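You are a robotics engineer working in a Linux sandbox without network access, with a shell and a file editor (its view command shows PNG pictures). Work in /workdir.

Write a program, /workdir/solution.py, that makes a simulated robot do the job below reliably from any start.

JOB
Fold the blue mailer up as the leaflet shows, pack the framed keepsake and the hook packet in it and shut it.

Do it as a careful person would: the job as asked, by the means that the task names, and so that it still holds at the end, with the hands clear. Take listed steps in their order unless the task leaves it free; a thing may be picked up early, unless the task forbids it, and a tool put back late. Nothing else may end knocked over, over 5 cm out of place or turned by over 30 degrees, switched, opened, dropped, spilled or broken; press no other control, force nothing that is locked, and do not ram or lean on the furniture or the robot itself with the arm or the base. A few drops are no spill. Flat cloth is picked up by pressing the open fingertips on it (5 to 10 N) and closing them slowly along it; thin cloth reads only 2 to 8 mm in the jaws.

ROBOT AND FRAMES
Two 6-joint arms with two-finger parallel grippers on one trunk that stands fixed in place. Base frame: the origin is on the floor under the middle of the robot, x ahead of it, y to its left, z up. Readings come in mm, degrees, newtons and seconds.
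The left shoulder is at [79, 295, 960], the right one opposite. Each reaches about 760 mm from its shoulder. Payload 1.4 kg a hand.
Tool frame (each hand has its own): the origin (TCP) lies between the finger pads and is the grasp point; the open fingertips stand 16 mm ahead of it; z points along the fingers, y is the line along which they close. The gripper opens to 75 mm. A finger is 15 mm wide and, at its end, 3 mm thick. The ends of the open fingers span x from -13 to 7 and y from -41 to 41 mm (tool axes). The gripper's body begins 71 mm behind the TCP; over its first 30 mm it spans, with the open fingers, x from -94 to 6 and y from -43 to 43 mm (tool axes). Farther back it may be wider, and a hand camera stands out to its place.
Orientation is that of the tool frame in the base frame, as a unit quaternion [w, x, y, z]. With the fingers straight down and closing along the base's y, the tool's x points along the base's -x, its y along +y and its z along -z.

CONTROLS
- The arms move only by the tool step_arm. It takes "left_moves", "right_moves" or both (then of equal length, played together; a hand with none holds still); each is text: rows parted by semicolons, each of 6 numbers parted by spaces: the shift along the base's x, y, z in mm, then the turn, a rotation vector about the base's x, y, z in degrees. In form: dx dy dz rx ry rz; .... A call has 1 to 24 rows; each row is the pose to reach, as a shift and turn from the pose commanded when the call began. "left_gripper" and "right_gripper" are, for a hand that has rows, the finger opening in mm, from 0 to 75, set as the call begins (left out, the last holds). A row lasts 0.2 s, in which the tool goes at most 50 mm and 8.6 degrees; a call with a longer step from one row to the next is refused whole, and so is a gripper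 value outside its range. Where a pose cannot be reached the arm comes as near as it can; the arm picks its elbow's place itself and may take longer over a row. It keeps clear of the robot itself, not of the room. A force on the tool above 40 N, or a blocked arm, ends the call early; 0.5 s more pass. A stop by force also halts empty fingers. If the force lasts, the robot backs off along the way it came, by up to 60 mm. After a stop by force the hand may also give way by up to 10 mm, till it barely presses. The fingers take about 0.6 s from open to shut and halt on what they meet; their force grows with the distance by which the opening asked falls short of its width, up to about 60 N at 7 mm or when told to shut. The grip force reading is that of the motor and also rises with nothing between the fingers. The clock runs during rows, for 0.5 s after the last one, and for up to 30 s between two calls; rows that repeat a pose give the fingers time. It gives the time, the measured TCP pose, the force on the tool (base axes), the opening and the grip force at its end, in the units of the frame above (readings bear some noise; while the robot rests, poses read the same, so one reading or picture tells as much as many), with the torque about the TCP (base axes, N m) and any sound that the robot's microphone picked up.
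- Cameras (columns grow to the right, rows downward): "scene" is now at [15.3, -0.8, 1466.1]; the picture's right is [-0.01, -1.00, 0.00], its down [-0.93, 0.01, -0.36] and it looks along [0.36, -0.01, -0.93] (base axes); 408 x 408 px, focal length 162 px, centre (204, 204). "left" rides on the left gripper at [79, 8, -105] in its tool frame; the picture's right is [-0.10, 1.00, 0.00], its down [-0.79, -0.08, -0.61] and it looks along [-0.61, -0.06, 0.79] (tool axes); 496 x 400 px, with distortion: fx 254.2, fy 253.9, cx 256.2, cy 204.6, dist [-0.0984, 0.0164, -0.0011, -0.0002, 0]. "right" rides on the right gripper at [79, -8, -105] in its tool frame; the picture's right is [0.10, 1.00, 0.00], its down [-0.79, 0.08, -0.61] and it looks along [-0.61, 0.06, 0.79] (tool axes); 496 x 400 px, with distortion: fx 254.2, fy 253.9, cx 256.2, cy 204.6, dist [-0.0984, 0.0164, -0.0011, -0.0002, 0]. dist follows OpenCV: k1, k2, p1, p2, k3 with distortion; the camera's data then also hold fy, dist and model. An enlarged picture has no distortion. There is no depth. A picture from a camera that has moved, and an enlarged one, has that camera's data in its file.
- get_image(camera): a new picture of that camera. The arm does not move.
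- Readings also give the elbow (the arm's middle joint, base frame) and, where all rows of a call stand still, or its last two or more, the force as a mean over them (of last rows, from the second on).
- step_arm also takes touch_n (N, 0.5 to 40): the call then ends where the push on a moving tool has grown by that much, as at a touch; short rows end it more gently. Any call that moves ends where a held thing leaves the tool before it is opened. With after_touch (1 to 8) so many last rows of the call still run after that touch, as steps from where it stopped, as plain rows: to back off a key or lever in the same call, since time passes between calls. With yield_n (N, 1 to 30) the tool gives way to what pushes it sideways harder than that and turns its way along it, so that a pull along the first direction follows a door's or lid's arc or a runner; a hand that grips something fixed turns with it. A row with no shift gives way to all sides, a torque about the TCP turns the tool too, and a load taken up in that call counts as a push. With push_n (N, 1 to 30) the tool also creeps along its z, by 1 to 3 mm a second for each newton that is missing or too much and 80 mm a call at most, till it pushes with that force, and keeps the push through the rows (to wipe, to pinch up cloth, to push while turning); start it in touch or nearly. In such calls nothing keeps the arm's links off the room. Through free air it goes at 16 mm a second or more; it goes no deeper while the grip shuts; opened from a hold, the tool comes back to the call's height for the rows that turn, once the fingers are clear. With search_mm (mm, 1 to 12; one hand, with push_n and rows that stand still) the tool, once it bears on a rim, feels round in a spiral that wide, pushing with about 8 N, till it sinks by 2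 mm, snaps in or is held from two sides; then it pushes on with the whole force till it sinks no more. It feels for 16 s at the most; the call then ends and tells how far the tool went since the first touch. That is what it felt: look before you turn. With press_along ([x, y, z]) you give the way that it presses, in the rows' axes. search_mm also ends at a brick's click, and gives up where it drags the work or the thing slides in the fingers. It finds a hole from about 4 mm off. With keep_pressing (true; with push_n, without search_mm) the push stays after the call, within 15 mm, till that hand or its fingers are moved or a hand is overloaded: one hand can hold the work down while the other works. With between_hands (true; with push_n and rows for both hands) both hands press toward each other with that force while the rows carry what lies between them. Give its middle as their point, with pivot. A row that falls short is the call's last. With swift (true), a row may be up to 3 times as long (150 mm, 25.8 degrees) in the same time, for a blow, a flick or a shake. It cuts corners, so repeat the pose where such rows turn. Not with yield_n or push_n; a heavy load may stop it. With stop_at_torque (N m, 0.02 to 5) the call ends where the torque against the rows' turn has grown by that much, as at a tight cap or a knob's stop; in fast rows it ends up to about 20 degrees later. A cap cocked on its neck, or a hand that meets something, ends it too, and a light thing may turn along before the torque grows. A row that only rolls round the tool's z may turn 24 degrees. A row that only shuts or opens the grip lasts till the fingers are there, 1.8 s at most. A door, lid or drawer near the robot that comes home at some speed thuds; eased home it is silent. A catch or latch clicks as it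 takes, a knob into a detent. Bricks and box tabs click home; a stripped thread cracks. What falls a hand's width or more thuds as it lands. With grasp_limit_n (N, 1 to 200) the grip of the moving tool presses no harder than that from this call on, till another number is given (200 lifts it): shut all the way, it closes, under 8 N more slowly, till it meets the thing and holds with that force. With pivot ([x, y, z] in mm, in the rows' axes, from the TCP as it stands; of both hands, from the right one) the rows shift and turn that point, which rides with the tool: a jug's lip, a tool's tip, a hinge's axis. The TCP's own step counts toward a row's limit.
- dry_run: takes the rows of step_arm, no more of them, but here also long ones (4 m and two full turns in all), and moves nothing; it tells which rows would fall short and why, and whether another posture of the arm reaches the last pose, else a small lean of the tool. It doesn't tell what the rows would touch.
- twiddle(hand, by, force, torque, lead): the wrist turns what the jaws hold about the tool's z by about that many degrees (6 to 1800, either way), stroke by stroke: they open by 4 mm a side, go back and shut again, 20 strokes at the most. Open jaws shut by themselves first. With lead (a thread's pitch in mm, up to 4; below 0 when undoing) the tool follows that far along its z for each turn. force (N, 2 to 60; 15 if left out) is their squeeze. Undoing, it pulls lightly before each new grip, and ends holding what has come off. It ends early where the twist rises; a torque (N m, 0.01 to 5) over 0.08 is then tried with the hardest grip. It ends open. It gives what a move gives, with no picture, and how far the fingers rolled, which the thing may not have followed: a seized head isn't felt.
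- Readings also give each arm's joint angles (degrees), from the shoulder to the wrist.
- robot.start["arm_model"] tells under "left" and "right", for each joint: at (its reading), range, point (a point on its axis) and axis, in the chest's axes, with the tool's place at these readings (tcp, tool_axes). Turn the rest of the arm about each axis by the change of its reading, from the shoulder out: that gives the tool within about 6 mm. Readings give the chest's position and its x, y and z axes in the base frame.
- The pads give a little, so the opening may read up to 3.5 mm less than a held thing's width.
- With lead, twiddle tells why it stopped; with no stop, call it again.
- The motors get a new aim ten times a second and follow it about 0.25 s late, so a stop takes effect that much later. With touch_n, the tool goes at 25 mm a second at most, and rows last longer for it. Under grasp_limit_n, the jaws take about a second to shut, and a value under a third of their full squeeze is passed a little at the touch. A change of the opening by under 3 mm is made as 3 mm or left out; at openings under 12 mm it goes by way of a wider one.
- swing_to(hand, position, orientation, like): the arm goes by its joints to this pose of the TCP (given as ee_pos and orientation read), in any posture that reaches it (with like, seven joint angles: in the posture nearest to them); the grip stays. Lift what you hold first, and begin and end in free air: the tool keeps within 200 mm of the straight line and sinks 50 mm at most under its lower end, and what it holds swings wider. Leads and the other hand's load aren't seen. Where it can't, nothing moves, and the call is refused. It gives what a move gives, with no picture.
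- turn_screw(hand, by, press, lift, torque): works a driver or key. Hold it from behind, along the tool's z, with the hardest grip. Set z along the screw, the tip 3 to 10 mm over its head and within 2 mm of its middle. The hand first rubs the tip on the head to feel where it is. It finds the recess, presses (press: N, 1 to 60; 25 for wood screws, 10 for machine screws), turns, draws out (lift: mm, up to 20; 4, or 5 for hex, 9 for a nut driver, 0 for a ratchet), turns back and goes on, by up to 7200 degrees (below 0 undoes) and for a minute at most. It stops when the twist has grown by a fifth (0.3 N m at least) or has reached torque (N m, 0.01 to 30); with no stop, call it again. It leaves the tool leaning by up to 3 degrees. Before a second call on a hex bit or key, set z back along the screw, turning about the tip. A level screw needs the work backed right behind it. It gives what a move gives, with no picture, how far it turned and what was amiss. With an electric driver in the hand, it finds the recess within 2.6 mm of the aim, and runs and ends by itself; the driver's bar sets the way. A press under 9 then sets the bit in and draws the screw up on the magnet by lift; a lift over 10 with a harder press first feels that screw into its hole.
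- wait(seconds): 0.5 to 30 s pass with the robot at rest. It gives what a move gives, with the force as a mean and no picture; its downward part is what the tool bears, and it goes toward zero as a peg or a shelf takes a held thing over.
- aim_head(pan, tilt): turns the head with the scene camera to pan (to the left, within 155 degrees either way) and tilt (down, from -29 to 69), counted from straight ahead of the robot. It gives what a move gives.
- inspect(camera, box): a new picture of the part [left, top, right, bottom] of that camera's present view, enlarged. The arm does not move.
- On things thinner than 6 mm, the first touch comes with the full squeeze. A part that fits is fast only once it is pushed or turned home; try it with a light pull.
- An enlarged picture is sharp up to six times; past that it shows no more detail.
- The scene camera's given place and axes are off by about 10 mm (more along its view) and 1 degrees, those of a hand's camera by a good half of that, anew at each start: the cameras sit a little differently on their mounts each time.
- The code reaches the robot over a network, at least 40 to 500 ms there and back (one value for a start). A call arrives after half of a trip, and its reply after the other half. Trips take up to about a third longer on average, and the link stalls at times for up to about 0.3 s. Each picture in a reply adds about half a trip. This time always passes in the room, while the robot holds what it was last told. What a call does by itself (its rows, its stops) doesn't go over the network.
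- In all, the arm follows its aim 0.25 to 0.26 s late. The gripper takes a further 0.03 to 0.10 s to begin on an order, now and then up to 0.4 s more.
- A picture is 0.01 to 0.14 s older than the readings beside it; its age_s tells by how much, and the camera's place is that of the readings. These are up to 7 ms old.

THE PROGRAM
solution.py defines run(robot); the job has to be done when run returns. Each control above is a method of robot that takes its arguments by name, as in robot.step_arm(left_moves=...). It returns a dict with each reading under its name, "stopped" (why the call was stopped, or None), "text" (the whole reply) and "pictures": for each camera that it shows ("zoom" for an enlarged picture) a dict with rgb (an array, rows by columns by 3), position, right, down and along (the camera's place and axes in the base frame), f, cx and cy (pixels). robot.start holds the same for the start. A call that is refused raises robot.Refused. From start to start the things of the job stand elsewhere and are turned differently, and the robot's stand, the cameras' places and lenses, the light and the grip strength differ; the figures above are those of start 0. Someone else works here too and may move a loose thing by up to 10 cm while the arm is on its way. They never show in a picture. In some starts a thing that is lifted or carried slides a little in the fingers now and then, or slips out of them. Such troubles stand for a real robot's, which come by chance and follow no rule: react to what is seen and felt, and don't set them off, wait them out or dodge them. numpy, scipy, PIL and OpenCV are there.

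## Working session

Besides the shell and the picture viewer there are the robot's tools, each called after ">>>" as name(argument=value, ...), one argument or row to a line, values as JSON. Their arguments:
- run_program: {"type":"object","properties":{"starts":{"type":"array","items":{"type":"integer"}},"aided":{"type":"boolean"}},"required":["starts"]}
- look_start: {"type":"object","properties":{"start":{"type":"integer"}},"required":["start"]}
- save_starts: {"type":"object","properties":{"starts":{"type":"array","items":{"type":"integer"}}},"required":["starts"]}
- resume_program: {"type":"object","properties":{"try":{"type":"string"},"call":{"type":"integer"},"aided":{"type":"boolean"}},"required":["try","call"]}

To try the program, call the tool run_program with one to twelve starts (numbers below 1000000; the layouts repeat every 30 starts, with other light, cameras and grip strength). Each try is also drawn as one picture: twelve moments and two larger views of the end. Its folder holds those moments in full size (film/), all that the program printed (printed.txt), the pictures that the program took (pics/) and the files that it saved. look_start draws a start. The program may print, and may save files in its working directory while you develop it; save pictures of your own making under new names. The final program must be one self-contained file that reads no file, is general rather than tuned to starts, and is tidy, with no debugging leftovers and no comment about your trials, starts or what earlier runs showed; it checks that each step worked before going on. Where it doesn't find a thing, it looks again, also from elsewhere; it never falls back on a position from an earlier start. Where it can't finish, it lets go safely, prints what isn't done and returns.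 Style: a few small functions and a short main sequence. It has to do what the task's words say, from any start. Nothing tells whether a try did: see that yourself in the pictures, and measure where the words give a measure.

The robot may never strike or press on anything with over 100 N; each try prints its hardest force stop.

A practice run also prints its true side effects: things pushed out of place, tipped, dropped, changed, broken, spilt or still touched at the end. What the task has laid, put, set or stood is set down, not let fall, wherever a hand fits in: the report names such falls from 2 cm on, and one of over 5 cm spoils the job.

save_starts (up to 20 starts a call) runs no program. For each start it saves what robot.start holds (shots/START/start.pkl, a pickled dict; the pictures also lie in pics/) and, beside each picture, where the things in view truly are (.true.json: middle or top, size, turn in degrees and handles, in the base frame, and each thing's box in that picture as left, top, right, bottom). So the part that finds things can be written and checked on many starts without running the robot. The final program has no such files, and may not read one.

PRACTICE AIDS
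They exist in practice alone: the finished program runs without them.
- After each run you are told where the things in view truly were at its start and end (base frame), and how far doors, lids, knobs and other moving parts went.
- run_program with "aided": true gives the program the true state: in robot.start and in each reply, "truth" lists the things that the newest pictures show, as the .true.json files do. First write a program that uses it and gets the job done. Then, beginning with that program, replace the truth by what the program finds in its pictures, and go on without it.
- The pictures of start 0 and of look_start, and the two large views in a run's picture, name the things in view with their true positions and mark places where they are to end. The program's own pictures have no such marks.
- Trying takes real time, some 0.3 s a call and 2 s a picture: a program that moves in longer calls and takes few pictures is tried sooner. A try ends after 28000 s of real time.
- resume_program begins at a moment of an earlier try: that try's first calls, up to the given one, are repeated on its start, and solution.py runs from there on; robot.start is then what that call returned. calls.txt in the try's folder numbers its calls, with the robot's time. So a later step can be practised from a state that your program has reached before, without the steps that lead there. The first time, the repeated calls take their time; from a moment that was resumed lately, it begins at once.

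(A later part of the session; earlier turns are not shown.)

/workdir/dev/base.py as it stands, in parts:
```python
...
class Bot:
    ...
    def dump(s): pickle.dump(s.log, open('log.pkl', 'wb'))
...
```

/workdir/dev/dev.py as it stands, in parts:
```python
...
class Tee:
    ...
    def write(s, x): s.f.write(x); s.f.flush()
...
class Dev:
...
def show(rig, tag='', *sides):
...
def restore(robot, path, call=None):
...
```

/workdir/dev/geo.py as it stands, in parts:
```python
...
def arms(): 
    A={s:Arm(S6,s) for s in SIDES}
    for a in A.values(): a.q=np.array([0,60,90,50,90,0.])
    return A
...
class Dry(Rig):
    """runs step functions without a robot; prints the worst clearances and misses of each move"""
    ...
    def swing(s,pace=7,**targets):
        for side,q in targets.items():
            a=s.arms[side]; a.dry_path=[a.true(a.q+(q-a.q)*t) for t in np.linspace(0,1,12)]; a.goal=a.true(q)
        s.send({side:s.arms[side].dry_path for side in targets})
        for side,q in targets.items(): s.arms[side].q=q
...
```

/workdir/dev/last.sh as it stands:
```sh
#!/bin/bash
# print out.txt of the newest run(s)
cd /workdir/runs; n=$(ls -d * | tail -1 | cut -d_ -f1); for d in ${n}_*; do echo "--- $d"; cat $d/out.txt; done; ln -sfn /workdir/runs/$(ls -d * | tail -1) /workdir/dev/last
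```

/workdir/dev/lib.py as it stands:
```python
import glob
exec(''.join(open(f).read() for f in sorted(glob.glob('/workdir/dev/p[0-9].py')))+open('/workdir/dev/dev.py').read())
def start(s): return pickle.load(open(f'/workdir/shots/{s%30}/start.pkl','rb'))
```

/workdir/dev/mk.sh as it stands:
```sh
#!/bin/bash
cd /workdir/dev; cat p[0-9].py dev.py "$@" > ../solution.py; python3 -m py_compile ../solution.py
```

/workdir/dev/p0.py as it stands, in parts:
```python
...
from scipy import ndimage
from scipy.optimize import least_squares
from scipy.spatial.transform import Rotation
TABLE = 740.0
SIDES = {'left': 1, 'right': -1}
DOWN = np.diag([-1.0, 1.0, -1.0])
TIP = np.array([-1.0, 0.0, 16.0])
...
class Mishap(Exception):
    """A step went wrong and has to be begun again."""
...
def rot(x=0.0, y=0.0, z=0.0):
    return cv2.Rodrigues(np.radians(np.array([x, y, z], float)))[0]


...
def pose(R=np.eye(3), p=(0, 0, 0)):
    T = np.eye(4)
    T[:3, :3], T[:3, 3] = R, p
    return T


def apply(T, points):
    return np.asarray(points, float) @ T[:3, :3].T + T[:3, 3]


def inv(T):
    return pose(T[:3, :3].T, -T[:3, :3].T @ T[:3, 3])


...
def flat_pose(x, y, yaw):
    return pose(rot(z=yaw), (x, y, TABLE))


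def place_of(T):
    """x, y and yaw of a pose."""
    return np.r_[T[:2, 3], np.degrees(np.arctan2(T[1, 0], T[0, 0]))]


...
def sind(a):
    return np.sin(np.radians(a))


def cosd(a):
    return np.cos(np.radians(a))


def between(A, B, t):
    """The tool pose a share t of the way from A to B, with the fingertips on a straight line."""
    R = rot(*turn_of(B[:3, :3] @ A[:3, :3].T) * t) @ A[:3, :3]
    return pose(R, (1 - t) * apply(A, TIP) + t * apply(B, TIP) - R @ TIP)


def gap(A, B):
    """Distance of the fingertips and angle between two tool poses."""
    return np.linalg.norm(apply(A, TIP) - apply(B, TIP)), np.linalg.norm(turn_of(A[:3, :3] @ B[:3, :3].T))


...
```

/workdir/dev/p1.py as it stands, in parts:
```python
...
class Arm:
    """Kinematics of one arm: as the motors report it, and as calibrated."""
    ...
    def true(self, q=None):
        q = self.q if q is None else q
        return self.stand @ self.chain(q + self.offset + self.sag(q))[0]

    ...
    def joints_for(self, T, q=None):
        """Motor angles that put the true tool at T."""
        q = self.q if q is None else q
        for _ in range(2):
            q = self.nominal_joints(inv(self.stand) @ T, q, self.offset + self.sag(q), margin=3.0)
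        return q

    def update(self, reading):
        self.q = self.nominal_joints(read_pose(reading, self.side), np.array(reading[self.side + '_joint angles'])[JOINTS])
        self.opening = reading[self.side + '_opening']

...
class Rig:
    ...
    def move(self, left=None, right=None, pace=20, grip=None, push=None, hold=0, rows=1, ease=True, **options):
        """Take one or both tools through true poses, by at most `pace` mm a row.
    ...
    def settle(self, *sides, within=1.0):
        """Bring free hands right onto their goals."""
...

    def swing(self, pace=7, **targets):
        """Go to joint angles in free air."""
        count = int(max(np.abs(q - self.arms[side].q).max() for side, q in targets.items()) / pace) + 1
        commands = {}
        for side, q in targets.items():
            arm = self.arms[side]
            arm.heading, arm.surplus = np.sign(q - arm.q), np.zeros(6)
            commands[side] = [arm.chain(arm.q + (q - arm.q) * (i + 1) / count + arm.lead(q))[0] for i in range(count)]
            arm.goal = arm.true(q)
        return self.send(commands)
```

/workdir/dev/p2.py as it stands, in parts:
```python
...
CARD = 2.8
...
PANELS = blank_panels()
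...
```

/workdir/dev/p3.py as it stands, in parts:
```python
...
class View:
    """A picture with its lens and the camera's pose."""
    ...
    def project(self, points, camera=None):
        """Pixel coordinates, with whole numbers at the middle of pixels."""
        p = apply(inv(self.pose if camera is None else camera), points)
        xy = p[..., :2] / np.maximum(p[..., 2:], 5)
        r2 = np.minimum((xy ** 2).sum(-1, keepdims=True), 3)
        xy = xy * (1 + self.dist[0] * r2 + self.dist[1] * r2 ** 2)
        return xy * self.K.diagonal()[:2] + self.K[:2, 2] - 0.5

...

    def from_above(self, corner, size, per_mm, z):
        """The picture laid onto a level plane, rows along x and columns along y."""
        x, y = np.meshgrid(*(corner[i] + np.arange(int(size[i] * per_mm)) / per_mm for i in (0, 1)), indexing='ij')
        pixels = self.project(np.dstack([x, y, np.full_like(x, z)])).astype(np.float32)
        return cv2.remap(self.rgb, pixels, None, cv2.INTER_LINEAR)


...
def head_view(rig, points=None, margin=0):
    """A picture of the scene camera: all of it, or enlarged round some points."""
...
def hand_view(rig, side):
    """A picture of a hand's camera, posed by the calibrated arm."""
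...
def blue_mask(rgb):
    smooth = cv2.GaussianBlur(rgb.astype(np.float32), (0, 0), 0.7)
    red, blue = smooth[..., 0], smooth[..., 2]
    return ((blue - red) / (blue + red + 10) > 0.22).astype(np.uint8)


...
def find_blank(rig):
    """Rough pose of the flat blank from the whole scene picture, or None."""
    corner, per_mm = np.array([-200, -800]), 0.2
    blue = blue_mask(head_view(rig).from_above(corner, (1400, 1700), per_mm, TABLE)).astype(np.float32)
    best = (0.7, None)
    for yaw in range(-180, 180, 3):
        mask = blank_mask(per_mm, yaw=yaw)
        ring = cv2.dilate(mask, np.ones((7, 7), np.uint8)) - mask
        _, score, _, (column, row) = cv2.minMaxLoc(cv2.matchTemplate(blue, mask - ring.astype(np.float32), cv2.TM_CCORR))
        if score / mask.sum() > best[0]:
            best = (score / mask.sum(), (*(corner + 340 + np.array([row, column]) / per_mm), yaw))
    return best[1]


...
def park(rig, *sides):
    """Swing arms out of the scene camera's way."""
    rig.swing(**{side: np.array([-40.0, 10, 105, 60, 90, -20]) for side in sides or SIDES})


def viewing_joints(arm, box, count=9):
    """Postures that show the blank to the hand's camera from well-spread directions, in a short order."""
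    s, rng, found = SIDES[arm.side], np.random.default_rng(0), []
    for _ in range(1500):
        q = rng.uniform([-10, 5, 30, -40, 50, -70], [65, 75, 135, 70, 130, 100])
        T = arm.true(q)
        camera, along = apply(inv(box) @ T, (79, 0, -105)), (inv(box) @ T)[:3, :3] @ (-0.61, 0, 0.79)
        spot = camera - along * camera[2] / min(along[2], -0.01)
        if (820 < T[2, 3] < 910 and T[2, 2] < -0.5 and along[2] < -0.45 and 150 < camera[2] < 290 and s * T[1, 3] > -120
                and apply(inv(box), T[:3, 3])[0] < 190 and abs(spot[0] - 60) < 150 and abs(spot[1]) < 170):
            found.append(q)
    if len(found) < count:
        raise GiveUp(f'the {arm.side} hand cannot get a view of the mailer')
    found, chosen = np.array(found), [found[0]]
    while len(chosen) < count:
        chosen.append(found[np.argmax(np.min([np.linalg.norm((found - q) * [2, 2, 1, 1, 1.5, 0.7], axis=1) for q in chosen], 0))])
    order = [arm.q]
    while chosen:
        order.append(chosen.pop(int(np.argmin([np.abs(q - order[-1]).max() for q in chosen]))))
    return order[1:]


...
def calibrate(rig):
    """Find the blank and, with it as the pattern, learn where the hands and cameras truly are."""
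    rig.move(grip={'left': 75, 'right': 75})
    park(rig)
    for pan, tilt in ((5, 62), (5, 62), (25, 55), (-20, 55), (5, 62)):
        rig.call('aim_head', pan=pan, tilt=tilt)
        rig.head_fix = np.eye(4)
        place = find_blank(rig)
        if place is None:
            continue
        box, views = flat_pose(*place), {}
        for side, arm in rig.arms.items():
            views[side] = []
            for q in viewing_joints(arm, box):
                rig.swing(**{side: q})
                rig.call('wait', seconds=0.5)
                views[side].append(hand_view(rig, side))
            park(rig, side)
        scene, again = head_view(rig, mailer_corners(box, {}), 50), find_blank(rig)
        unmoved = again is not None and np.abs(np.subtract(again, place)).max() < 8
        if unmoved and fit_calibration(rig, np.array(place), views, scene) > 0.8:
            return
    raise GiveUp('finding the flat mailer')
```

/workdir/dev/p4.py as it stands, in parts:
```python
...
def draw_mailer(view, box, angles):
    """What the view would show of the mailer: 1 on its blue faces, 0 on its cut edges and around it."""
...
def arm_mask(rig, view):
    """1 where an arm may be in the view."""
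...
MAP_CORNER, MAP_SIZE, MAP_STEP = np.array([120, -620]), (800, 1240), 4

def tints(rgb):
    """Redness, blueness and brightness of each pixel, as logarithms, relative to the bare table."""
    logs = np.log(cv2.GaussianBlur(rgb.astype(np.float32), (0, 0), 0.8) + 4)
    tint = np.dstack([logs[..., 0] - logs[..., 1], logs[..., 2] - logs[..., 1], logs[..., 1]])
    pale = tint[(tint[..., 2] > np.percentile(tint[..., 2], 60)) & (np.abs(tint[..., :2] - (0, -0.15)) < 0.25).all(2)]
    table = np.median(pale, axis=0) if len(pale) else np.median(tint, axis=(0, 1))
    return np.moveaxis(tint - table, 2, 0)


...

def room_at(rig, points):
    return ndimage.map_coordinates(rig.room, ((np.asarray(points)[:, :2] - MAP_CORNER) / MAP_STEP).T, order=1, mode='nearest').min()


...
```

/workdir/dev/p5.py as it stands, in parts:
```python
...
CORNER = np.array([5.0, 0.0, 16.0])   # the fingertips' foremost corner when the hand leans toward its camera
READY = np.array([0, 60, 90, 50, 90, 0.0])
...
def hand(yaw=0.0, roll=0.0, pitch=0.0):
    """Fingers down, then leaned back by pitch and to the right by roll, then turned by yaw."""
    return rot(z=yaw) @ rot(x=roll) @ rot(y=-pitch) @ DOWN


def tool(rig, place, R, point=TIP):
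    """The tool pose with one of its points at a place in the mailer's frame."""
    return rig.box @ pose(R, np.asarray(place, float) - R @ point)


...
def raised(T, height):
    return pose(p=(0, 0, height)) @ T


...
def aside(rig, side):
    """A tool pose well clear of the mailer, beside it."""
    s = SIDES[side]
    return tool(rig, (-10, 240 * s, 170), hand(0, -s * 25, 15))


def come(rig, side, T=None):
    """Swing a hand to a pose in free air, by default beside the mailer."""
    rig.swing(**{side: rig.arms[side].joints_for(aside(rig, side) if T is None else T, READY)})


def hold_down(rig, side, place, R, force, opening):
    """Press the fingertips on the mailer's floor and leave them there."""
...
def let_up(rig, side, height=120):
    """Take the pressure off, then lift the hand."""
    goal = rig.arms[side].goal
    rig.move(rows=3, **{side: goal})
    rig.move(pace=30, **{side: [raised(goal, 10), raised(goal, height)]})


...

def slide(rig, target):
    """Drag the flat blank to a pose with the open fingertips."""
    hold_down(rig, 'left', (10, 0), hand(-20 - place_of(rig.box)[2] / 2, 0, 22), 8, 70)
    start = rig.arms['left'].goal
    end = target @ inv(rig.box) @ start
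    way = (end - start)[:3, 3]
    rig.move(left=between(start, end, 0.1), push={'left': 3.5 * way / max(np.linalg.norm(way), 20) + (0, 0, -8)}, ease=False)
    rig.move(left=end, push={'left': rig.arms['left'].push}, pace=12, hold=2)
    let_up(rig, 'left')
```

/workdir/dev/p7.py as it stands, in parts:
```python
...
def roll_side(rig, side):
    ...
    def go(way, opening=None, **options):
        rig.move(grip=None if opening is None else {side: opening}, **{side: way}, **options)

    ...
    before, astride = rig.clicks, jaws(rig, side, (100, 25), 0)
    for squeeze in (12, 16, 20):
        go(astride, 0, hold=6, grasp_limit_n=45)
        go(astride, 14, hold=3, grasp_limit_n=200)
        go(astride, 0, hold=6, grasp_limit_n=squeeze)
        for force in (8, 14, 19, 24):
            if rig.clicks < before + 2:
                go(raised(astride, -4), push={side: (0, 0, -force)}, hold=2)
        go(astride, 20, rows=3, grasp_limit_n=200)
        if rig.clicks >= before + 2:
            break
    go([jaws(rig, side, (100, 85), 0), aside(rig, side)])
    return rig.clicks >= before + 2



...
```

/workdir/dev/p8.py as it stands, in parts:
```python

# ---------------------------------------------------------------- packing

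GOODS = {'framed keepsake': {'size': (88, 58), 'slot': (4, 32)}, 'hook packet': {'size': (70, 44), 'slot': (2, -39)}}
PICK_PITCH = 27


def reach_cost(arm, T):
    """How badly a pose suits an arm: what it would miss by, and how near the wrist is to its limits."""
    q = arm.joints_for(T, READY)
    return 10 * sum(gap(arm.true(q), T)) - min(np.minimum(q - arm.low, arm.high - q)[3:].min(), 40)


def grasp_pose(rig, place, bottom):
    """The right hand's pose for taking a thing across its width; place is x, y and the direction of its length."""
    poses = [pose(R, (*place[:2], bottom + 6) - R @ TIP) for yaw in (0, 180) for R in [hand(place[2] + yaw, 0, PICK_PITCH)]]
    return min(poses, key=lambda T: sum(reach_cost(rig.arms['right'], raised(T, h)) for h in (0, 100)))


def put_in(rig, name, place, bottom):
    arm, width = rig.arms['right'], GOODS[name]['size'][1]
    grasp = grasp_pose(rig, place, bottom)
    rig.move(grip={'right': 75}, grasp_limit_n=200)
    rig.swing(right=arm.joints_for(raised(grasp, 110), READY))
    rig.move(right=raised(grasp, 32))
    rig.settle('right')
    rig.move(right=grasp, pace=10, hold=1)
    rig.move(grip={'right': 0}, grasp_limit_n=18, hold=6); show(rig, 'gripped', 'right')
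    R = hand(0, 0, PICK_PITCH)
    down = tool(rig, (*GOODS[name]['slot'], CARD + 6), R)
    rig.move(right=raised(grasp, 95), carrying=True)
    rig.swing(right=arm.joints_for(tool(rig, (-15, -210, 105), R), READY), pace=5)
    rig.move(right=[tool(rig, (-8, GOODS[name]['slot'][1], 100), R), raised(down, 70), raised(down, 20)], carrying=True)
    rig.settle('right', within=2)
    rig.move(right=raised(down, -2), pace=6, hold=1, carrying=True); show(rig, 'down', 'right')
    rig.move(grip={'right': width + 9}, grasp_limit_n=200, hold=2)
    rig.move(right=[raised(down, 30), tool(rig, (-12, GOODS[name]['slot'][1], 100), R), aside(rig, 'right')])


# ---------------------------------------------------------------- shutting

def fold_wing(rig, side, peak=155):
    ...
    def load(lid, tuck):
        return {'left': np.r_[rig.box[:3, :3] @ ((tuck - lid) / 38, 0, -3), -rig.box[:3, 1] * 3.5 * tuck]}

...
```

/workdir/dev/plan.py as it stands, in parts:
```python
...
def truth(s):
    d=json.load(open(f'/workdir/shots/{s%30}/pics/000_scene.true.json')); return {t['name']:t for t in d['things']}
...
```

```bash
cd /workdir/dev; python3 - <<'E'
s=open('p7.py').read()
s=s.replace("""        go(astride, 20, rows=3, grasp_limit_n=200)
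""","""        go(astride, rows=3)
        go(astride, 20, hold=2, grasp_limit_n=200)
""")
open('p7.py','w').write(s)
E
cat > e31.py <<'E'
def slide2(rig,d,force,pitch=22,pace=12,roll=0,u=10):
    hold_down(rig,'left',(u,0),hand(-20-place_of(rig.box)[2]/2,roll,pitch),force,74)
    start=rig.arms['left'].goal; target=rig.box@pose(rot(z=d[2]),(d[0],d[1],0))
    end=target@inv(rig.box)@start; way=(end-start)[:3,3]
    push=np.r_[0.4*force*way/max(np.linalg.norm(way),20)+(0,0,-force),0,0,np.sign(d[2])*0.4*force*37*(np.linalg.norm(way)<20)]
    rig.move(left=between(start,end,0.1),push={'left':push},ease=False)
    rig.move(left=end,push={'left':push},pace=pace,hold=2); show(rig,'end','left')
    let_up(rig,'left'); old=rig.box; rig.box=Dev.truebox@rig.gauge
    print('RESULT',d,force,pitch,pace,roll,'->',place_of(inv(old)@rig.box))
def confirm(rig): pass
def main(robot):
    rig=restore(robot,'040_start41',102)
    slide2(rig,(0,0,14),16); slide2(rig,(0,0,-14),24); slide2(rig,(0,40,14),16); slide2(rig,(0,-40,-14),16,pace=4); slide2(rig,(0,40,14),16,pitch=8); slide2(rig,(0,-40,-14),16,pitch=45); slide2(rig,(0,40,0),4)
E
./mk.sh e31.py
```

```text
(no output)
```

>>> resume_program(
  try="040_start41",
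  call=102,
  aided=true,
)

```text
start 41: the program ran to its end; ended at 308 s after 65 calls; force stops 0; side effects: none; picture: runs/041_start41/film.png
truly, at the start (base frame, mm): blue mailer middle [321.0, 7.0, 741.0], turned -100.0 degrees; framed keepsake middle [424.0, -310.0, 754.0], turned -73.0 degrees; blue mailer inside top [324.0, 6.0, 743.0], turned -100.0 degrees; hook packet middle [322.0, -334.0, 754.0], turned -82.0 degrees; blue mailer front wall middle [230.0, 23.0, 741.0], turned to 0.0 degrees (shut 90.0, open 0.0); blue mailer right inner wall middle [286.0, -191.0, 741.0], turned to 0.0 degrees (shut 90.0, open 0.0); blue mailer right wall top middle [292.0, -158.0, 741.0], turned to 0.0 degrees (shut 90.0, open 0.0); goods board middle [381.0, -320.0, 743.0], turned -77.0 degrees; blue mailer right front ear middle [209.0, -103.0, 741.0], turned to -0.0 degrees (shut 90.0, open 0.0); blue mailer right outer wall middle [298.0, -125.0, 741.0], turned to 0.0 degrees (shut 90.0, open 0.0); blue mailer right back ear middle [388.0, -134.0, 741.0], turned to 0.0 degrees (shut 90.0, open 0.0); blue mailer back wall middle [411.0, -9.0, 741.0], turned to -0.0 degrees (shut 90.0, open 0.0); blue mailer left front ear middle [253.0, 148.0, 741.0], turned to -0.0 degrees (shut 90.0, open 0.0); blue mailer left outer wall middle [344.0, 139.0, 741.0], turned to 0.0 degrees (shut 90.0, open 0.0); blue mailer left wall top middle [349.0, 173.0, 741.0], turned to 0.0 degrees (shut 90.0, open 0.0); blue mailer right lid wing middle [482.0, -137.0, 741.0], turned to 0.0 degrees (shut 90.0, open 0.0)
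truly, at the end (base frame, mm): blue mailer middle [404.0, 139.0, 742.0], turned -102.0 degrees; framed keepsake middle [424.0, -310.0, 754.0], turned -73.0 degrees; blue mailer inside top [408.0, 138.0, 743.0], turned -102.0 degrees; hook packet middle [322.0, -334.0, 754.0], turned -82.0 degrees; blue mailer back wall middle [494.0, 120.0, 741.0], turned to -0.0 degrees (shut 90.0, open 0.0); blue mailer front wall middle [314.0, 158.0, 742.0], turned to 0.0 degrees (shut 90.0, open 0.0); blue mailer left outer wall middle [432.0, 270.0, 742.0], turned to 0.0 degrees (shut 90.0, open 0.0); blue mailer left back ear middle [519.0, 244.0, 742.0], turned to 0.0 degrees (shut 90.0, open 0.0); blue mailer left front ear middle [342.0, 283.0, 742.0], turned to 0.0 degrees (shut 90.0, open 0.0); blue mailer left wall top middle [439.0, 303.0, 742.0], turned to -0.0 degrees (shut 90.0, open 0.0); blue mailer right outer wall middle [375.0, 8.0, 742.0], turned to 0.0 degrees (shut 90.0, open 0.0); blue mailer right back ear middle [466.0, -4.0, 742.0], turned to 0.0 degrees (shut 90.0, open 0.0); blue mailer right front ear middle [288.0, 34.0, 742.0], turned to 0.0 degrees (shut 90.0, open 0.0); blue mailer lid middle [582.0, 101.0, 741.0], turned to 0.0 degrees (shut 90.0, open 0.0); blue mailer left inner wall middle [446.0, 336.0, 742.0], turned to -0.0 degrees (shut 90.0, open 0.0); blue mailer right wall top middle [368.0, -25.0, 742.0], turned to -0.0 degrees (shut 90.0, open 0.0)
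truly, parts that move: blue mailer front wall turns from 90 (shut) to 0 (open) degrees: 0 at the start, 0 to 0 on the way, 0 at the end; blue mailer right inner wall turns from 90 (shut) to 0 (open) degrees: 0 at the start, 0 to 0 on the way, -0 at the end; blue mailer right wall top turns from 90 (shut) to 0 (open) degrees: 0 at the start, 0 to 0 on the way, -0 at the end; blue mailer right front ear turns from 90 (shut) to 0 (open) degrees: -0 at the start, -0 to -0 on the way, 0 at the end; blue mailer right outer wall turns from 90 (shut) to 0 (open) degrees: 0 at the start, 0 to 0 on the way, 0 at the end; blue mailer right back ear turns from 90 (shut) to 0 (open) degrees: 0 at the start, 0 to 0 on the way, 0 at the end; blue mailer back wall turns from 90 (shut) to 0 (open) degrees: -0 at the start, -0 to -0 on the way, -0 at the end; blue mailer left front ear turns from 90 (shut) to 0 (open) degrees: -0 at the start, -0 to -0 on the way, 0 at the end
```

```bash
cd /workdir/dev; ./last.sh | cut -c1-200
```

```text
--- 041_start41
#110 end | d(-7 -5 -14)  | l [11.6  3.   4.7] e[-3.6  1.2 -0.4] F[-2  2 21] o74 p[  0   1 -16]
RESULT (0, 0, 14) 16 22 12 0 -> [ -6.8  -4.9 -14. ]
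#119 end |  | l [-0.5  1.6 -0.2] e[-15.1   6.6  -5.2] F[-4  0 31] o74 p[  0  -1 -24]
RESULT (0, 0, -14) 24 22 12 0 -> [0. 0. 0.]
#128 end | d(1 32 2)  | l [16.3 45.   5.1] e[1.1 2.4 0. ] F[ 1 -7 17] o74 p[  0   6 -16]
RESULT (0, 40, 14) 16 22 12 0 -> [ 0.9 34.4  2. ]
#138 end | d(3 -30 -2)  | l [ 13.  -39.9   4.6] e[-1.6  5.1 -0.4] F[-4  9 21] o74 p[  0  -6 -16]
RESULT (0, -40, -14) 16 22 4 0 -> [  3.  -34.4  -3. ]
#147 end | d(3 33 4)  | l [20.9 45.1  3.6] e[ 5.2  2.5 -0.1] F[ 2 -7 15] o74 p[  0   6 -16]
RESULT (0, 40, 14) 16 8 12 0 -> [ 2.8 33.2  4. ]
#156 end | d(5 -5 -1)  | l [  8.7 -70.2   7. ] e[ -4.8 -25.8  -0. ] F[-2  1 12] o74 p[  0  -6 -16]
RESULT (0, -40, -14) 16 45 12 0 -> [ 5.  -5.2 -1. ]
#165 end | d(3 23 -1)  | l [16.3 38.4  6.4] e[ 0.9 -0.2  1.3] F[ 4 -4  2] o74 p[ 0  2 -4]
RESULT (0, 40, 0) 4 22 12 0 -> [ 3.  24.1 -1. ]
real 151 s
```

```bash
cd /workdir/dev; python3 - <<'E'
s=open('p3.py').read()
a=s.index('def viewing_joints'); b=s.index('    order = [arm.q]')
s=s[:a]+'''def viewing_joints(arm, box, count=9):
    """Postures that show the blank to the hand's camera from well-spread directions, in a short order."""
    found = []
    for q in np.random.default_rng(0).uniform([-10, 5, 30, -40, 50, -70], [65, 75, 135, 70, 130, 100], (5000, 6)):
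        T = arm.true(q)
        camera, along = apply(inv(box) @ T, (79, 0, -105)), (inv(box) @ T)[:3, :3] @ (-0.61, 0, 0.79)
        if (820 < T[2, 3] < 910 and T[2, 2] < -0.5 and along[2] < -0.45 and 150 < camera[2] < 290
                and SIDES[arm.side] * T[1, 3] > -180 and T[0, 3] < 640):
            spot = camera - along * camera[2] / along[2]
            found.append((max(abs(spot[0] - 60) / 150, abs(spot[1]) / 170, 1), q))
    limit = sorted(aside for aside, _ in found)[4 * count]
    found = np.array([q for aside, q in found if aside <= limit])
    chosen = [found[0]]
    while len(chosen) < count:
        chosen.append(found[np.argmax(np.min([np.linalg.norm((found - q) * [2, 2, 1, 1, 1.5, 0.7], axis=1) for q in chosen], 0))])
'''+s[b:]
s=s.replace("""    rig.move(grip={'left': 75, 'right': 75})
    park(rig)
""","""    park(rig)
    rig.move(grip={'left': 75, 'right': 75}, grasp_limit_n=200)
""")
open('p3.py','w').write(s)
s=open('p5.py').read()
s=s[:s.index('def slide')]+'''def slide(rig, target):
    """Drag the flat blank to a pose with a fingertip of each hand on its side panels."""
    def at(box, side):
        s = SIDES[side]
        return pose(R := hand(-22 * s, -6 * s, 30), apply(box, (0, 134 * s, CARD)) - R @ CORNER)

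    beyond = between(rig.box, target, 1.12)
    rig.swing(**{side: arm.joints_for(raised(at(rig.box, side), 110), READY) for side, arm in rig.arms.items()})
    rig.move(grip=dict.fromkeys(SIDES, 0), grasp_limit_n=200, **{side: raised(at(rig.box, side), 14) for side in SIDES})
    confirm(rig)
    rig.move(push=dict.fromkeys(SIDES, (0, 0, -4)), pace=6, **{side: at(rig.box, side) for side in SIDES})
    rig.move(push=dict.fromkeys(SIDES, (0, 0, -12)), rows=3, **{side: at(rig.box, side) for side in SIDES})
    ways = {side: (at(beyond, side) - at(rig.box, side))[:3, 3] for side in SIDES}
    pull = {side: 4.5 * way / max(np.linalg.norm(way), 10) + (0, 0, -12) for side, way in ways.items()}
    for shares in ([0.1], [0.4, 0.7, 1]):
        rig.move(push=pull, pace=12, **{side: [at(between(rig.box, beyond, t), side) for t in shares] for side in SIDES})
    rig.move(rows=3, **{side: at(beyond, side) for side in SIDES})
    rig.move(pace=30, **{side: [raised(at(beyond, side), height) for height in (10, 120)] for side in SIDES})
'''
open('p5.py','w').write(s)
E
cat > /tmp/t9.py <<'E'
exec(open('/workdir/dev/geo.py').read())
exec(open('/workdir/dev/plan.py').read().split("if __name__")[0].split('\n',1)[1])
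def confirm(r): pass
for s in (0,5,8,11,12,14,15,22,26,29):
    m=tr=truth(s)['blue mailer']; b=(*m['centre'][:2],m['yaw']+90)
    r=Dry(b,{},ignore=tuple(PANELS),limit=8); print(s,b)
    if s in (0,12,11):
      for side,a in r.arms.items():
        t=time.time(); Q=viewing_joints(a,r.box); sp=[]
        for q in Q:
            T=inv(r.box)@a.true(q); c=apply(T,(79,0,-105)); al=T[:3,:3]@(-.61,0,.79); sp.append((c-al*c[2]/al[2])[:2])
        print('  ',side,'%.1fs'%(time.time()-t),'spread',np.ptp(Q,axis=0),'spots',np.min(sp,0),np.max(sp,0))
    slide(r,flat_pose(max(385,b[0]-60),max(90,b[1]-100),0))
E
python3 /tmp/t9.py
```

```text
0 (340.0, 251.0, 5.0)
   left 1.1s spread [ 61.9  38.5  52.4  69.1  68.4 164. ] spots [ -83.1 -164. ] [195.4  68.8]
   right 1.1s spread [ 29.9  54.   92.3  88.8  75.1 164.3] spots [-104.8 -175.6] [199.7  58.3]
5 (458.0, 234.0, -3.0)
8 (484.0, 198.0, 9.0)
11 (321.0, 7.0, -10.0)
   left 1.2s spread [ 61.4  53.9  91.8  88.7  76.1 159.2] spots [ -29.8 -143. ] [198.4 149.3]
   right 1.2s spread [ 61.4  53.9  91.8  88.7  76.1 159.2] spots [ -22.7 -110.1] [203.6 169.8]
  slide:1  r.cam-plate 2 
  slide:2  r.cam-plate -8 
12 (490.0, 263.0, -11.0)
   left 1.2s spread [ 64.5  59.5  79.3  67.8  78.1 162.6] spots [ -49.1 -161. ] [196.4 140.1]
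   right 1.1s spread [ 28.5  47.5  97.6  87.7  75.1 145. ] spots [ -31.9 -179.6] [187.4   4. ]
14 (459.0, 122.0, -37.0)
15 (454.0, 266.0, -17.0)
22 (414.0, 246.0, -20.0)
26 (461.0, 68.0, 34.0)
29 (438.0, 134.0, 26.0)
```

```bash
cd /workdir/dev; sed -i 's/R := hand(-22 \* s, -6 \* s, 30)/R := hand(-48 * s, 0, 28)/' p5.py; python3 /tmp/t9.py | grep -v spread | tr '\n' ';'; cat > /tmp/g1.py <<'E'
exec(open('/workdir/dev/lib.py').read())
def loadg(f):
    d,things,arms,box=pickle.load(open(f,'rb')); v=View.__new__(View); v.__dict__.update(d)
    class R: pass
    rig=R(); rig.arms={}; rig.box=box; rig.angles={}
    for s,dd in arms.items(): a=Arm.__new__(Arm); a.__dict__.update(dd); rig.arms[s]=a
    return v,things,rig
if __name__=='__main__':
  rows=[]
  for s in (41,44,56):
    row=[]
    for t in ('wide','near','keepsake','packet'):
        v,th,rig=loadg(f'/workdir/runs/040_start{s}/g_{t}.pkl'); row.append(cv2.resize(v.rgb,(int(400*v.rgb.shape[1]/v.rgb.shape[0]),400)))
    rows.append(np.hstack(row))
  cv2.imwrite('/tmp/m.png',cv2.resize(np.vstack(rows)[:,:,::-1],None,fx=.85,fy=.85,interpolation=cv2.INTER_AREA))
E
python3 /tmp/g1.py
```

```text
0 (340.0, 251.0, 5.0);5 (458.0, 234.0, -3.0);8 (484.0, 198.0, 9.0);11 (321.0, 7.0, -10.0);12 (490.0, 263.0, -11.0);14 (459.0, 122.0, -37.0);15 (454.0, 266.0, -17.0);22 (414.0, 246.0, -20.0);26 (461.0, 68.0, 34.0);29 (438.0, 134.0, 26.0);
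```

View /tmp/m.png

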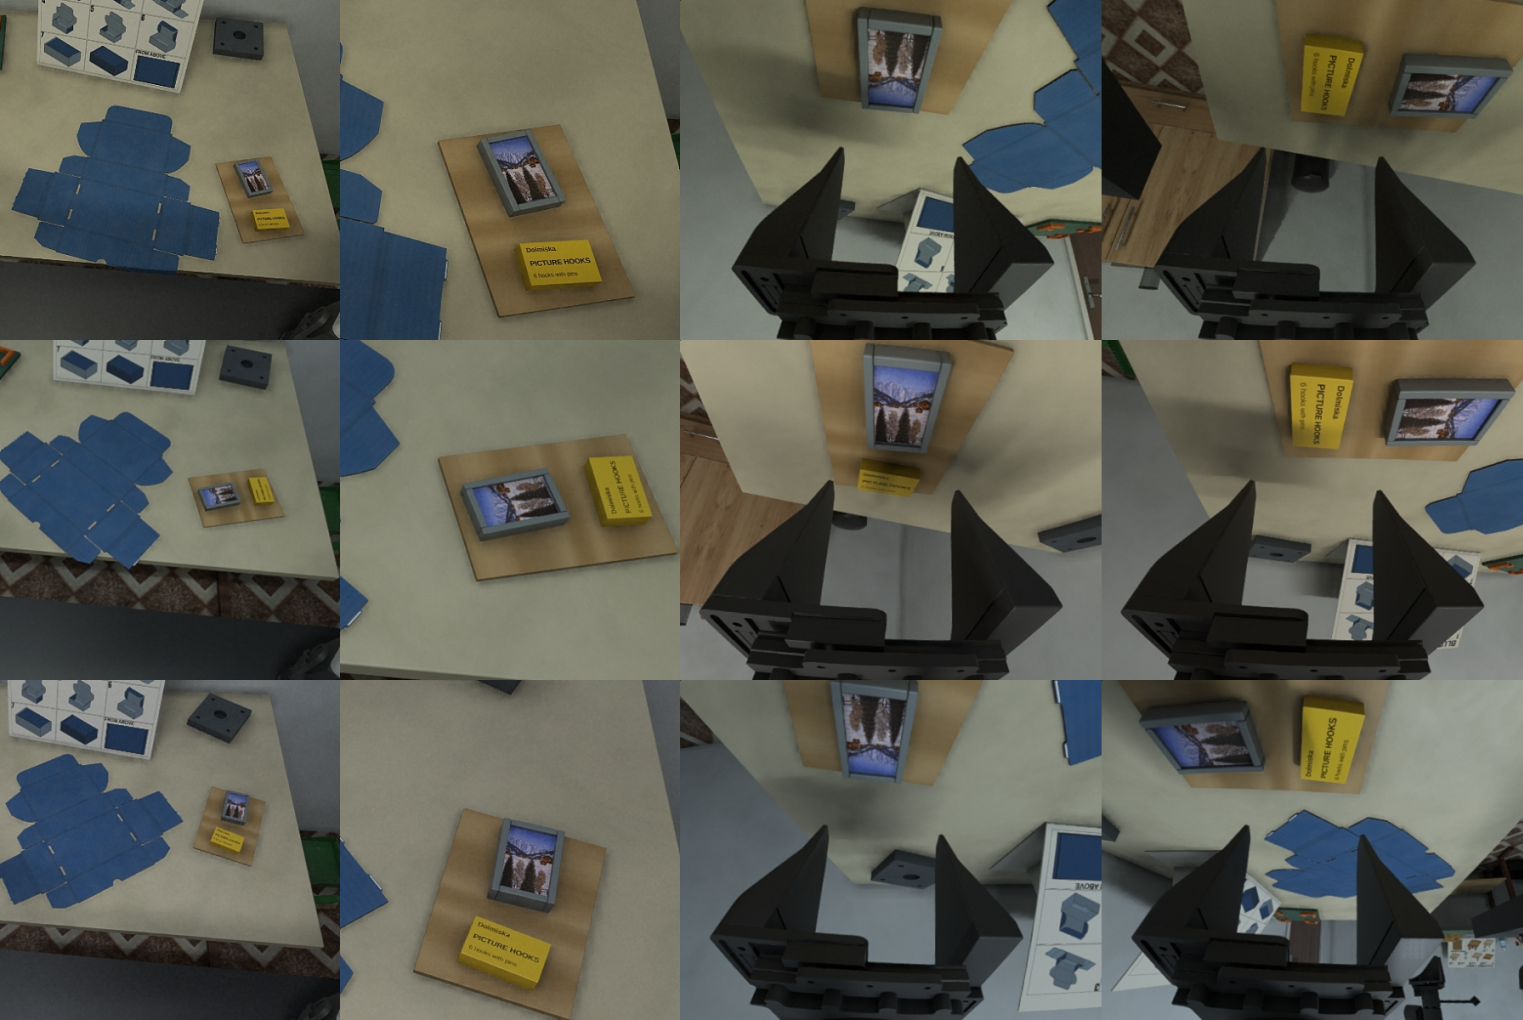

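```bash
cd /workdir/dev; python3 - <<'E'
s=open('p0.py').read()
s=s.replace("import least_squares","import least_squares, minimize")
open('p0.py','w').write(s)
s=open('p4.py').read()
a=s.index('def tints'); b=s.index('def room_at')
s=s[:a]+'''def tints(view):
    """Redness, blueness and brightness of each pixel, as logarithms, relative to the bare table."""
    logs = np.log(cv2.GaussianBlur(view.rgb.astype(np.float32), (0, 0), 0.8) + 4)
    spots = np.round(view.project(np.mgrid[250:700:8, -420:400:8, TABLE:TABLE + 1].reshape(3, -1).T)).astype(int)
    samples = logs[tuple(spots[((spots >= 0) & (spots < logs.shape[1::-1])).all(1)].T[::-1])]
    paleness = samples.min(1)
    logs -= np.median(samples[paleness >= np.percentile(paleness, 75)], axis=0)
    return logs[..., 0] - logs[..., 1], logs[..., 2] - logs[..., 1], logs[..., 1]


def survey(rig):
    """Find the table's front edge, and map how far each place on it is from anything but the mailer."""
    view = head_view(rig, [(200, y, TABLE) for y in (-480, 480)], 20)
    red, blue, bright = tints(view)
    bare = (np.abs(red) < 0.09) & (np.abs(blue) < 0.13) & (bright > -0.6)
    mailer = cv2.dilate(draw_mailer(view, rig.box, rig.angles), np.ones((11, 11))) > 0.5
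    free = view.from_above((bare | mailer | (arm_mask(rig, view) > 0)).astype(np.uint8), MAP_CORNER, MAP_SIZE, 1 / MAP_STEP, TABLE)
    first = int(np.median(np.argmax(cv2.erode(free, np.ones((12, 1)), anchor=(0, 0))[:, 80:240], axis=0)))
    free[:first + 5] = 1
    rig.edge = MAP_CORNER[0] + MAP_STEP * first
    rig.room = MAP_STEP * ndimage.distance_transform_edt(cv2.morphologyEx(free, cv2.MORPH_CLOSE, np.ones((3, 3))))
    cv2.imwrite('room%d.png' % Dev.n, np.clip(rig.room * 2 + 60 * free, 0, 255).astype(np.uint8)[::-1, ::-1])


'''+s[b:]
open('p4.py','w').write(s)
s=open('p3.py').read()
s=s.replace('''    def from_above(self, corner, size, per_mm, z):
        """The picture laid onto a level plane, rows along x and columns along y."""''','''    def from_above(self, image, corner, size, per_mm, z):
        """An image made from this view, laid onto a level plane, rows along x and columns along y."""''').replace("cv2.remap(self.rgb, pixels","cv2.remap(image, pixels")
s=s.replace("""    corner, per_mm = np.array([-200, -800]), 0.2
    blue = blue_mask(head_view(rig).from_above(corner,""","""    corner, per_mm, view = np.array([-200, -800]), 0.2, head_view(rig)
    blue = blue_mask(view.from_above(view.rgb, corner,""")
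open('p3.py','w').write(s)
s=open('p1.py').read()
s=s.replace('''    def swing(self, pace=7, **targets):''','''    def swing(self, **targets):''').replace("for side, q in targets.items()) / pace) + 1","for side, q in targets.items()) / 7) + 1")
open('p1.py','w').write(s)

s=open('p8.py').read()
s='''

# ---------------------------------------------------------------- packing

GOODS = {'framed keepsake': (88, 58, 17), 'hook packet': (70, 44, 17)}
BOARD, PICK_PITCH = 6, 27


def good_mask(view, name):
    """1 where a view has the colours of one of the goods; and where it has those of their wooden board."""
    red, blue, _ = tints(view)
    mask = blue < -0.75 if name == 'hook packet' else (blue > 0.09) & (red > -0.33)
    mask = cv2.morphologyEx(mask.astype(np.uint8), cv2.MORPH_OPEN, np.ones((3, 3)))
    closed = cv2.morphologyEx(mask, cv2.MORPH_CLOSE, np.ones((5, 5)))
    holes = ndimage.label(closed == 0)[0]
    small = np.bincount(holes.ravel())[holes] < 0.03 * mask.size
    return (closed | small).astype(np.float32), ((red > 0.12) & (blue < -0.12) & (blue > -0.6)).astype(np.float32)


def find_good(view, name, low, high, hidden=0):
    """Pose of the underside of one of the goods, its length along x, sought between two corners; or None."""
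    size, (mask, wood), low = np.array(GOODS[name]), good_mask(view, name), np.subtract(low, 70)
    above = view.from_above((2 * mask - 1) * (1 - hidden), low, np.add(high, 70) - low, 0.5, TABLE + 13)
    grid, best = np.moveaxis(np.mgrid[-70:70:2, -70:70:2], 0, 2), (0.4, None)
    for yaw in range(0, 180, 6):
        outside = (np.abs(grid @ rot(z=yaw)[:2, :2]) - size[:2] / 2).max(2)
        inner, ring = outside < 0, (outside > 8) & (outside < 18)
        pattern = np.float32(inner / inner.sum() - ring / ring.sum()) / 2
        _, score, _, (column, row) = cv2.minMaxLoc(cv2.matchTemplate(above, pattern, cv2.TM_CCORR))
        if score > best[0]:
            best = (score, np.array([*(low + 70 + 2 * np.array([row, column])), yaw]))
    if best[1] is None:
        return None

    def outline(place, height, margin=0):
        corners = np.array(np.meshgrid(*[(-half - margin, half + margin) for half in size[:2] / 2], (0, size[2]))).reshape(3, -1).T
        pixels = view.project(apply(raised(flat_pose(*place), height), corners))
        hull = cv2.convexHull(np.round(pixels * 16).astype(np.int32))
        return cv2.fillConvexPoly(np.zeros(mask.shape, np.uint8), hull, 255, cv2.LINE_AA, 4) / np.float32(255)

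    around = outline(best[1], 3, 22) - outline(best[1], 3, 6)
    height = BOARD * ((wood * around).sum() > 0.25 * around.sum())
    gain = (2 * mask - 1) * (1 - hidden)
    fit = minimize(lambda place: -(outline(place, height) * gain).sum(), best[1], method='Nelder-Mead',
                   options={'initial_simplex': best[1] + np.vstack([(0, 0, 0), 5 * np.eye(3)]), 'xatol': 0.3, 'fatol': 5})
    Dev.found = (best[0], -fit.fun / outline(fit.x, height).sum(), outline(fit.x, height), mask)
    return raised(flat_pose(*fit.x), height)


def locate(rig, name):
    """Find one of the goods with the scene camera: first anywhere in reach, then in a close view."""
    for low, high in (((rig.edge, -470), (720, 260)), ((rig.edge, -620), (850, 550))):
        view = head_view(rig, [(*low, TABLE), (*high, TABLE), (low[0], high[1], TABLE)])
        found = find_good(view, name, low, high, arm_mask(rig, view))
        if found is not None:
            view = head_view(rig, found[:3, 3], 170)
            found = find_good(view, name, found[:2, 3] - 25, found[:2, 3] + 25, arm_mask(rig, view))
        spotted(rig, view, name, found)
        if found is not None:
            return found
    return None


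def is_packed(rig, found):
    return found is not None and (np.abs(place_of(inv(rig.box) @ found)[:2]) < (48, 84)).all()


def grasp_pose(rig, found):
    """The right hand's pose for taking a thing across its width, from the end that suits the arm and clears the mailer."""
    def cost(T):
        arm, camera = rig.arms['right'], apply(inv(rig.box) @ T, (87, 0, -115))
        q = arm.joints_for(T, READY)
        near_limits = -min(np.minimum(q - arm.low, arm.high - q)[3:].min(), 40)
        in_the_way = abs(camera[0]) < 110 and abs(camera[1]) < 185 or apply(T, (87, 0, -115))[0] < 185
        return 10 * sum(gap(arm.true(q), T)) + near_limits + 150 * in_the_way

    poses = [found @ pose(R, (0, 0, 6) - R @ TIP) for yaw in (0, 180) for R in [hand(yaw, 0, PICK_PITCH)]]
    return min(poses, key=lambda T: cost(T) + cost(raised(T, 50)))


def pick(rig, name, found):
    """Hover over one of the goods until the hand's camera shows it between the fingers, then take it."""
    rig.move(grip={'right': 75}, grasp_limit_n=200)
    grasp = grasp_pose(rig, found)
    come(rig, 'right', raised(grasp, 110))
    for _ in range(3):
        rig.move(right=raised(grasp, 34))
        rig.settle('right', within=2)
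        view = hand_view(rig, 'right')
        now = find_good(view, name, found[:2, 3] - 30, found[:2, 3] + 30)
        spotted(rig, view, name, now)
        if now is None:
            break
        u, v, turn = place_of(inv(found) @ now)
        turn = (turn + 90) % 180 - 90
        if abs(turn) > 25:
            break
        step = found @ pose(rot(z=turn), (u, v, now[2, 3] - found[2, 3])) @ inv(found)
        found, grasp = step @ found, step @ grasp
        if np.hypot(u, v) < 9 and abs(turn) < 7:
            rig.move(right=[raised(grasp, 22), grasp], pace=10, hold=1)
            rig.move(grip={'right': 0}, grasp_limit_n=20, hold=7); show(rig, 'gripped', 'right')
            return
    raise Mishap(f'the {name} is no longer where it was')


def put_in(rig, name, found, slot):
    """Carry one of the goods low over the table, lift it over the side wall and set it down at a slot (u, v, height)."""
    def go(way, **options):
        if not rig.move(right=way, carrying=True, **options) or not width - 7 < arm.opening < width + 9:
            raise Mishap(f'the {name} is not held properly')

    def at(u, v, height, yaw=0):
        return tool(rig, (u, v, height + 6), hand(yaw, 0, PICK_PITCH))

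    arm, width = rig.arms['right'], GOODS[name][1]
    pick(rig, name, found)
    go(raised(arm.goal, 4))
    start = np.r_[apply(inv(rig.box) @ arm.goal, TIP)[:2], 38, place_of(inv(rig.box) @ arm.goal @ pose(DOWN))[2]]
    go(at(*start))
    go([at(*(start + t * ((-12, -185, 38, 0) - start))) for t in np.linspace(0.2, 1, 5)])
    go([at(-12, -175, 84), at(-8, slot[1], 84), at(*slot[:2], 62), at(*slot[:2], slot[2] + 16)])
    rig.settle('right', within=2)
    go(at(*slot[:2], slot[2] - 2), pace=6, hold=1); show(rig, 'down', 'right')
    rig.move(grip={'right': width + 9}, grasp_limit_n=200, hold=2)
    rig.move(right=[at(*slot[:2], slot[2] + 30), at(-12, slot[1], 95), aside(rig, 'right')])


def free_slot(rig, name, others):
    """Where to set one of the goods in the mailer: beside those that are in it, or else on top of them."""
    for v in (32, -32) if name == 'framed keepsake' else (-39, 39):
        for other, found in others.items():
            u0, v0, turn = place_of(inv(rig.box) @ found)
            if abs(v - v0) < np.abs((sind(turn), cosd(turn))) @ GOODS[other][:2] / 2 + GOODS[name][1] / 2 + 9:
                break
        else:
            return 0, v, CARD
    return np.clip(u0, -8, 4), np.clip(v0, -32, 32), CARD + GOODS[other][2]


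'''+s[s.index('# ---------------------------------------------------------------- shutting'):]
open('p8.py','w').write(s)
s=open('dev.py').read()
s+='''
def spotted(rig, view, name, found):
    t = Dev.things.get(name); line = '#%d %s %s' % (Dev.n, 'hand' if view.dist.any() else 'head', name.split()[1])
    im = view.rgb.copy()
    if found is None: line += ' NOT FOUND'
    else:
        line += ' %s z%d score %.2f %.2f' % (place_of(found), found[2, 3], *Dev.found[:2])
        im[cv2.Canny((Dev.found[2] * 255).astype(np.uint8), 100, 200) > 0] = (255, 0, 0)
    if t: line += ' true %s %d tilt %s' % (t['centre'], (t['yaw'] + 90 * ('keep' in name)) % 180, t['tilt'])
    print(line); cv2.imwrite('g%03d.png' % Dev.n, im[:, :, ::-1])
    pickle.dump((view.__dict__, Dev.things, {s: a.__dict__ for s, a in rig.arms.items()}, rig.box), open('g%03d.pkl' % Dev.n, 'wb'))
'''
open('dev.py','w').write(s)
E
cat > /tmp/g2.py <<'E'
exec(open('/tmp/g1.py').read().split("if __name__")[0])
rows=[]
for s in (41,44,56):
  for name in GOODS:
    row=[]
    for t in ('wide','near',name.split()[1]):
        v,th,rig=loadg(f'/workdir/runs/040_start{s}/g_{t}.pkl'); c=np.array(th[name]['centre'][:2]); t0=time.time()
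        f=find_good(v,name,*(((240,-470),(720,260)) if t=='wide' else (c-35,c+35)),0 if v.dist.any() else arm_mask(rig,v))
        print(s,name,t,'%.1fs'%(time.time()-t0),None if f is None else (place_of(f)-(*c,(th[name]['yaw']+90*('keep' in name))%180),f[2,3],'%.2f %.2f'%Dev.found[:2]))
        im=v.rgb.copy(); im[good_mask(v,name)[0]>0,1]=200
        if f is not None: im[cv2.Canny((Dev.found[2]*255).astype(np.uint8),100,200)>0]=(255,0,0)
        row.append(cv2.resize(im,(300,300),interpolation=cv2.INTER_AREA))
    rows.append(np.hstack(row))
cv2.imwrite('/tmp/m.png',np.vstack([np.hstack(rows[i:i+2]) for i in (0,2,4)])[:,:,::-1])
E
python3 /tmp/g2.py
```

```text
41 framed keepsake wide 0.1s (array([ 5.1, -6.1,  2.1]), np.float64(746.0), '0.98 0.54')
41 framed keepsake near 0.0s (array([ 5. , -8.4, -0.8]), np.float64(746.0), '0.99 0.68')
41 framed keepsake keepsake 0.0s (array([ 8.4, -3.4, -0.4]), np.float64(746.0), '0.99 0.83')
41 hook packet wide 0.1s (array([-0.3, -4.7,  3.7]), np.float64(746.0), '1.00 0.69')
41 hook packet near 0.0s (array([-0.1, -5. ,  1.6]), np.float64(746.0), '1.00 0.84')
41 hook packet packet 0.0s (array([ 0.3, -6.4, -1.4]), np.float64(746.0), '1.00 0.92')
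44 framed keepsake wide 0.1s (array([13.1, -2.8,  2.9]), np.float64(746.0), '0.97 0.50')
44 framed keepsake near 0.0s (array([11.5, -2.7,  5.4]), np.float64(746.0), '0.99 0.60')
44 framed keepsake keepsake 0.0s (array([ 8.7, -9. , -0. ]), np.float64(746.0), '0.98 0.85')
44 hook packet wide 0.1s (array([10.3, -0.5, -5.1]), np.float64(746.0), '1.00 0.59')
44 hook packet near 0.0s (array([ 9.1, -0.6, -2.1]), np.float64(746.0), '1.00 0.81')
44 hook packet packet 0.0s (array([10.2,  0.6,  0.6]), np.float64(746.0), '0.95 0.80')
56 framed keepsake wide 0.1s (array([-10.9, -10.9,  -5.9]), np.float64(746.0), '0.97 0.58')
56 framed keepsake near 0.0s (array([-14. , -10.5,  -3.5]), np.float64(746.0), '0.98 0.71')
56 framed keepsake keepsake 0.0s (array([-10.3,  -8. ,  -0.8]), np.float64(746.0), '0.89 0.81')
56 hook packet wide 0.1s (array([-15.6,  -6.9,  -5.8]), np.float64(746.0), '0.96 0.57')
56 hook packet near 0.0s (array([-16.8,  -7.5,  -3.5]), np.float64(746.0), '1.00 0.83')
56 hook packet packet 0.0s (array([-15.8,  -5.3,  -0.8]), np.float64(746.0), '0.99 0.86')
```

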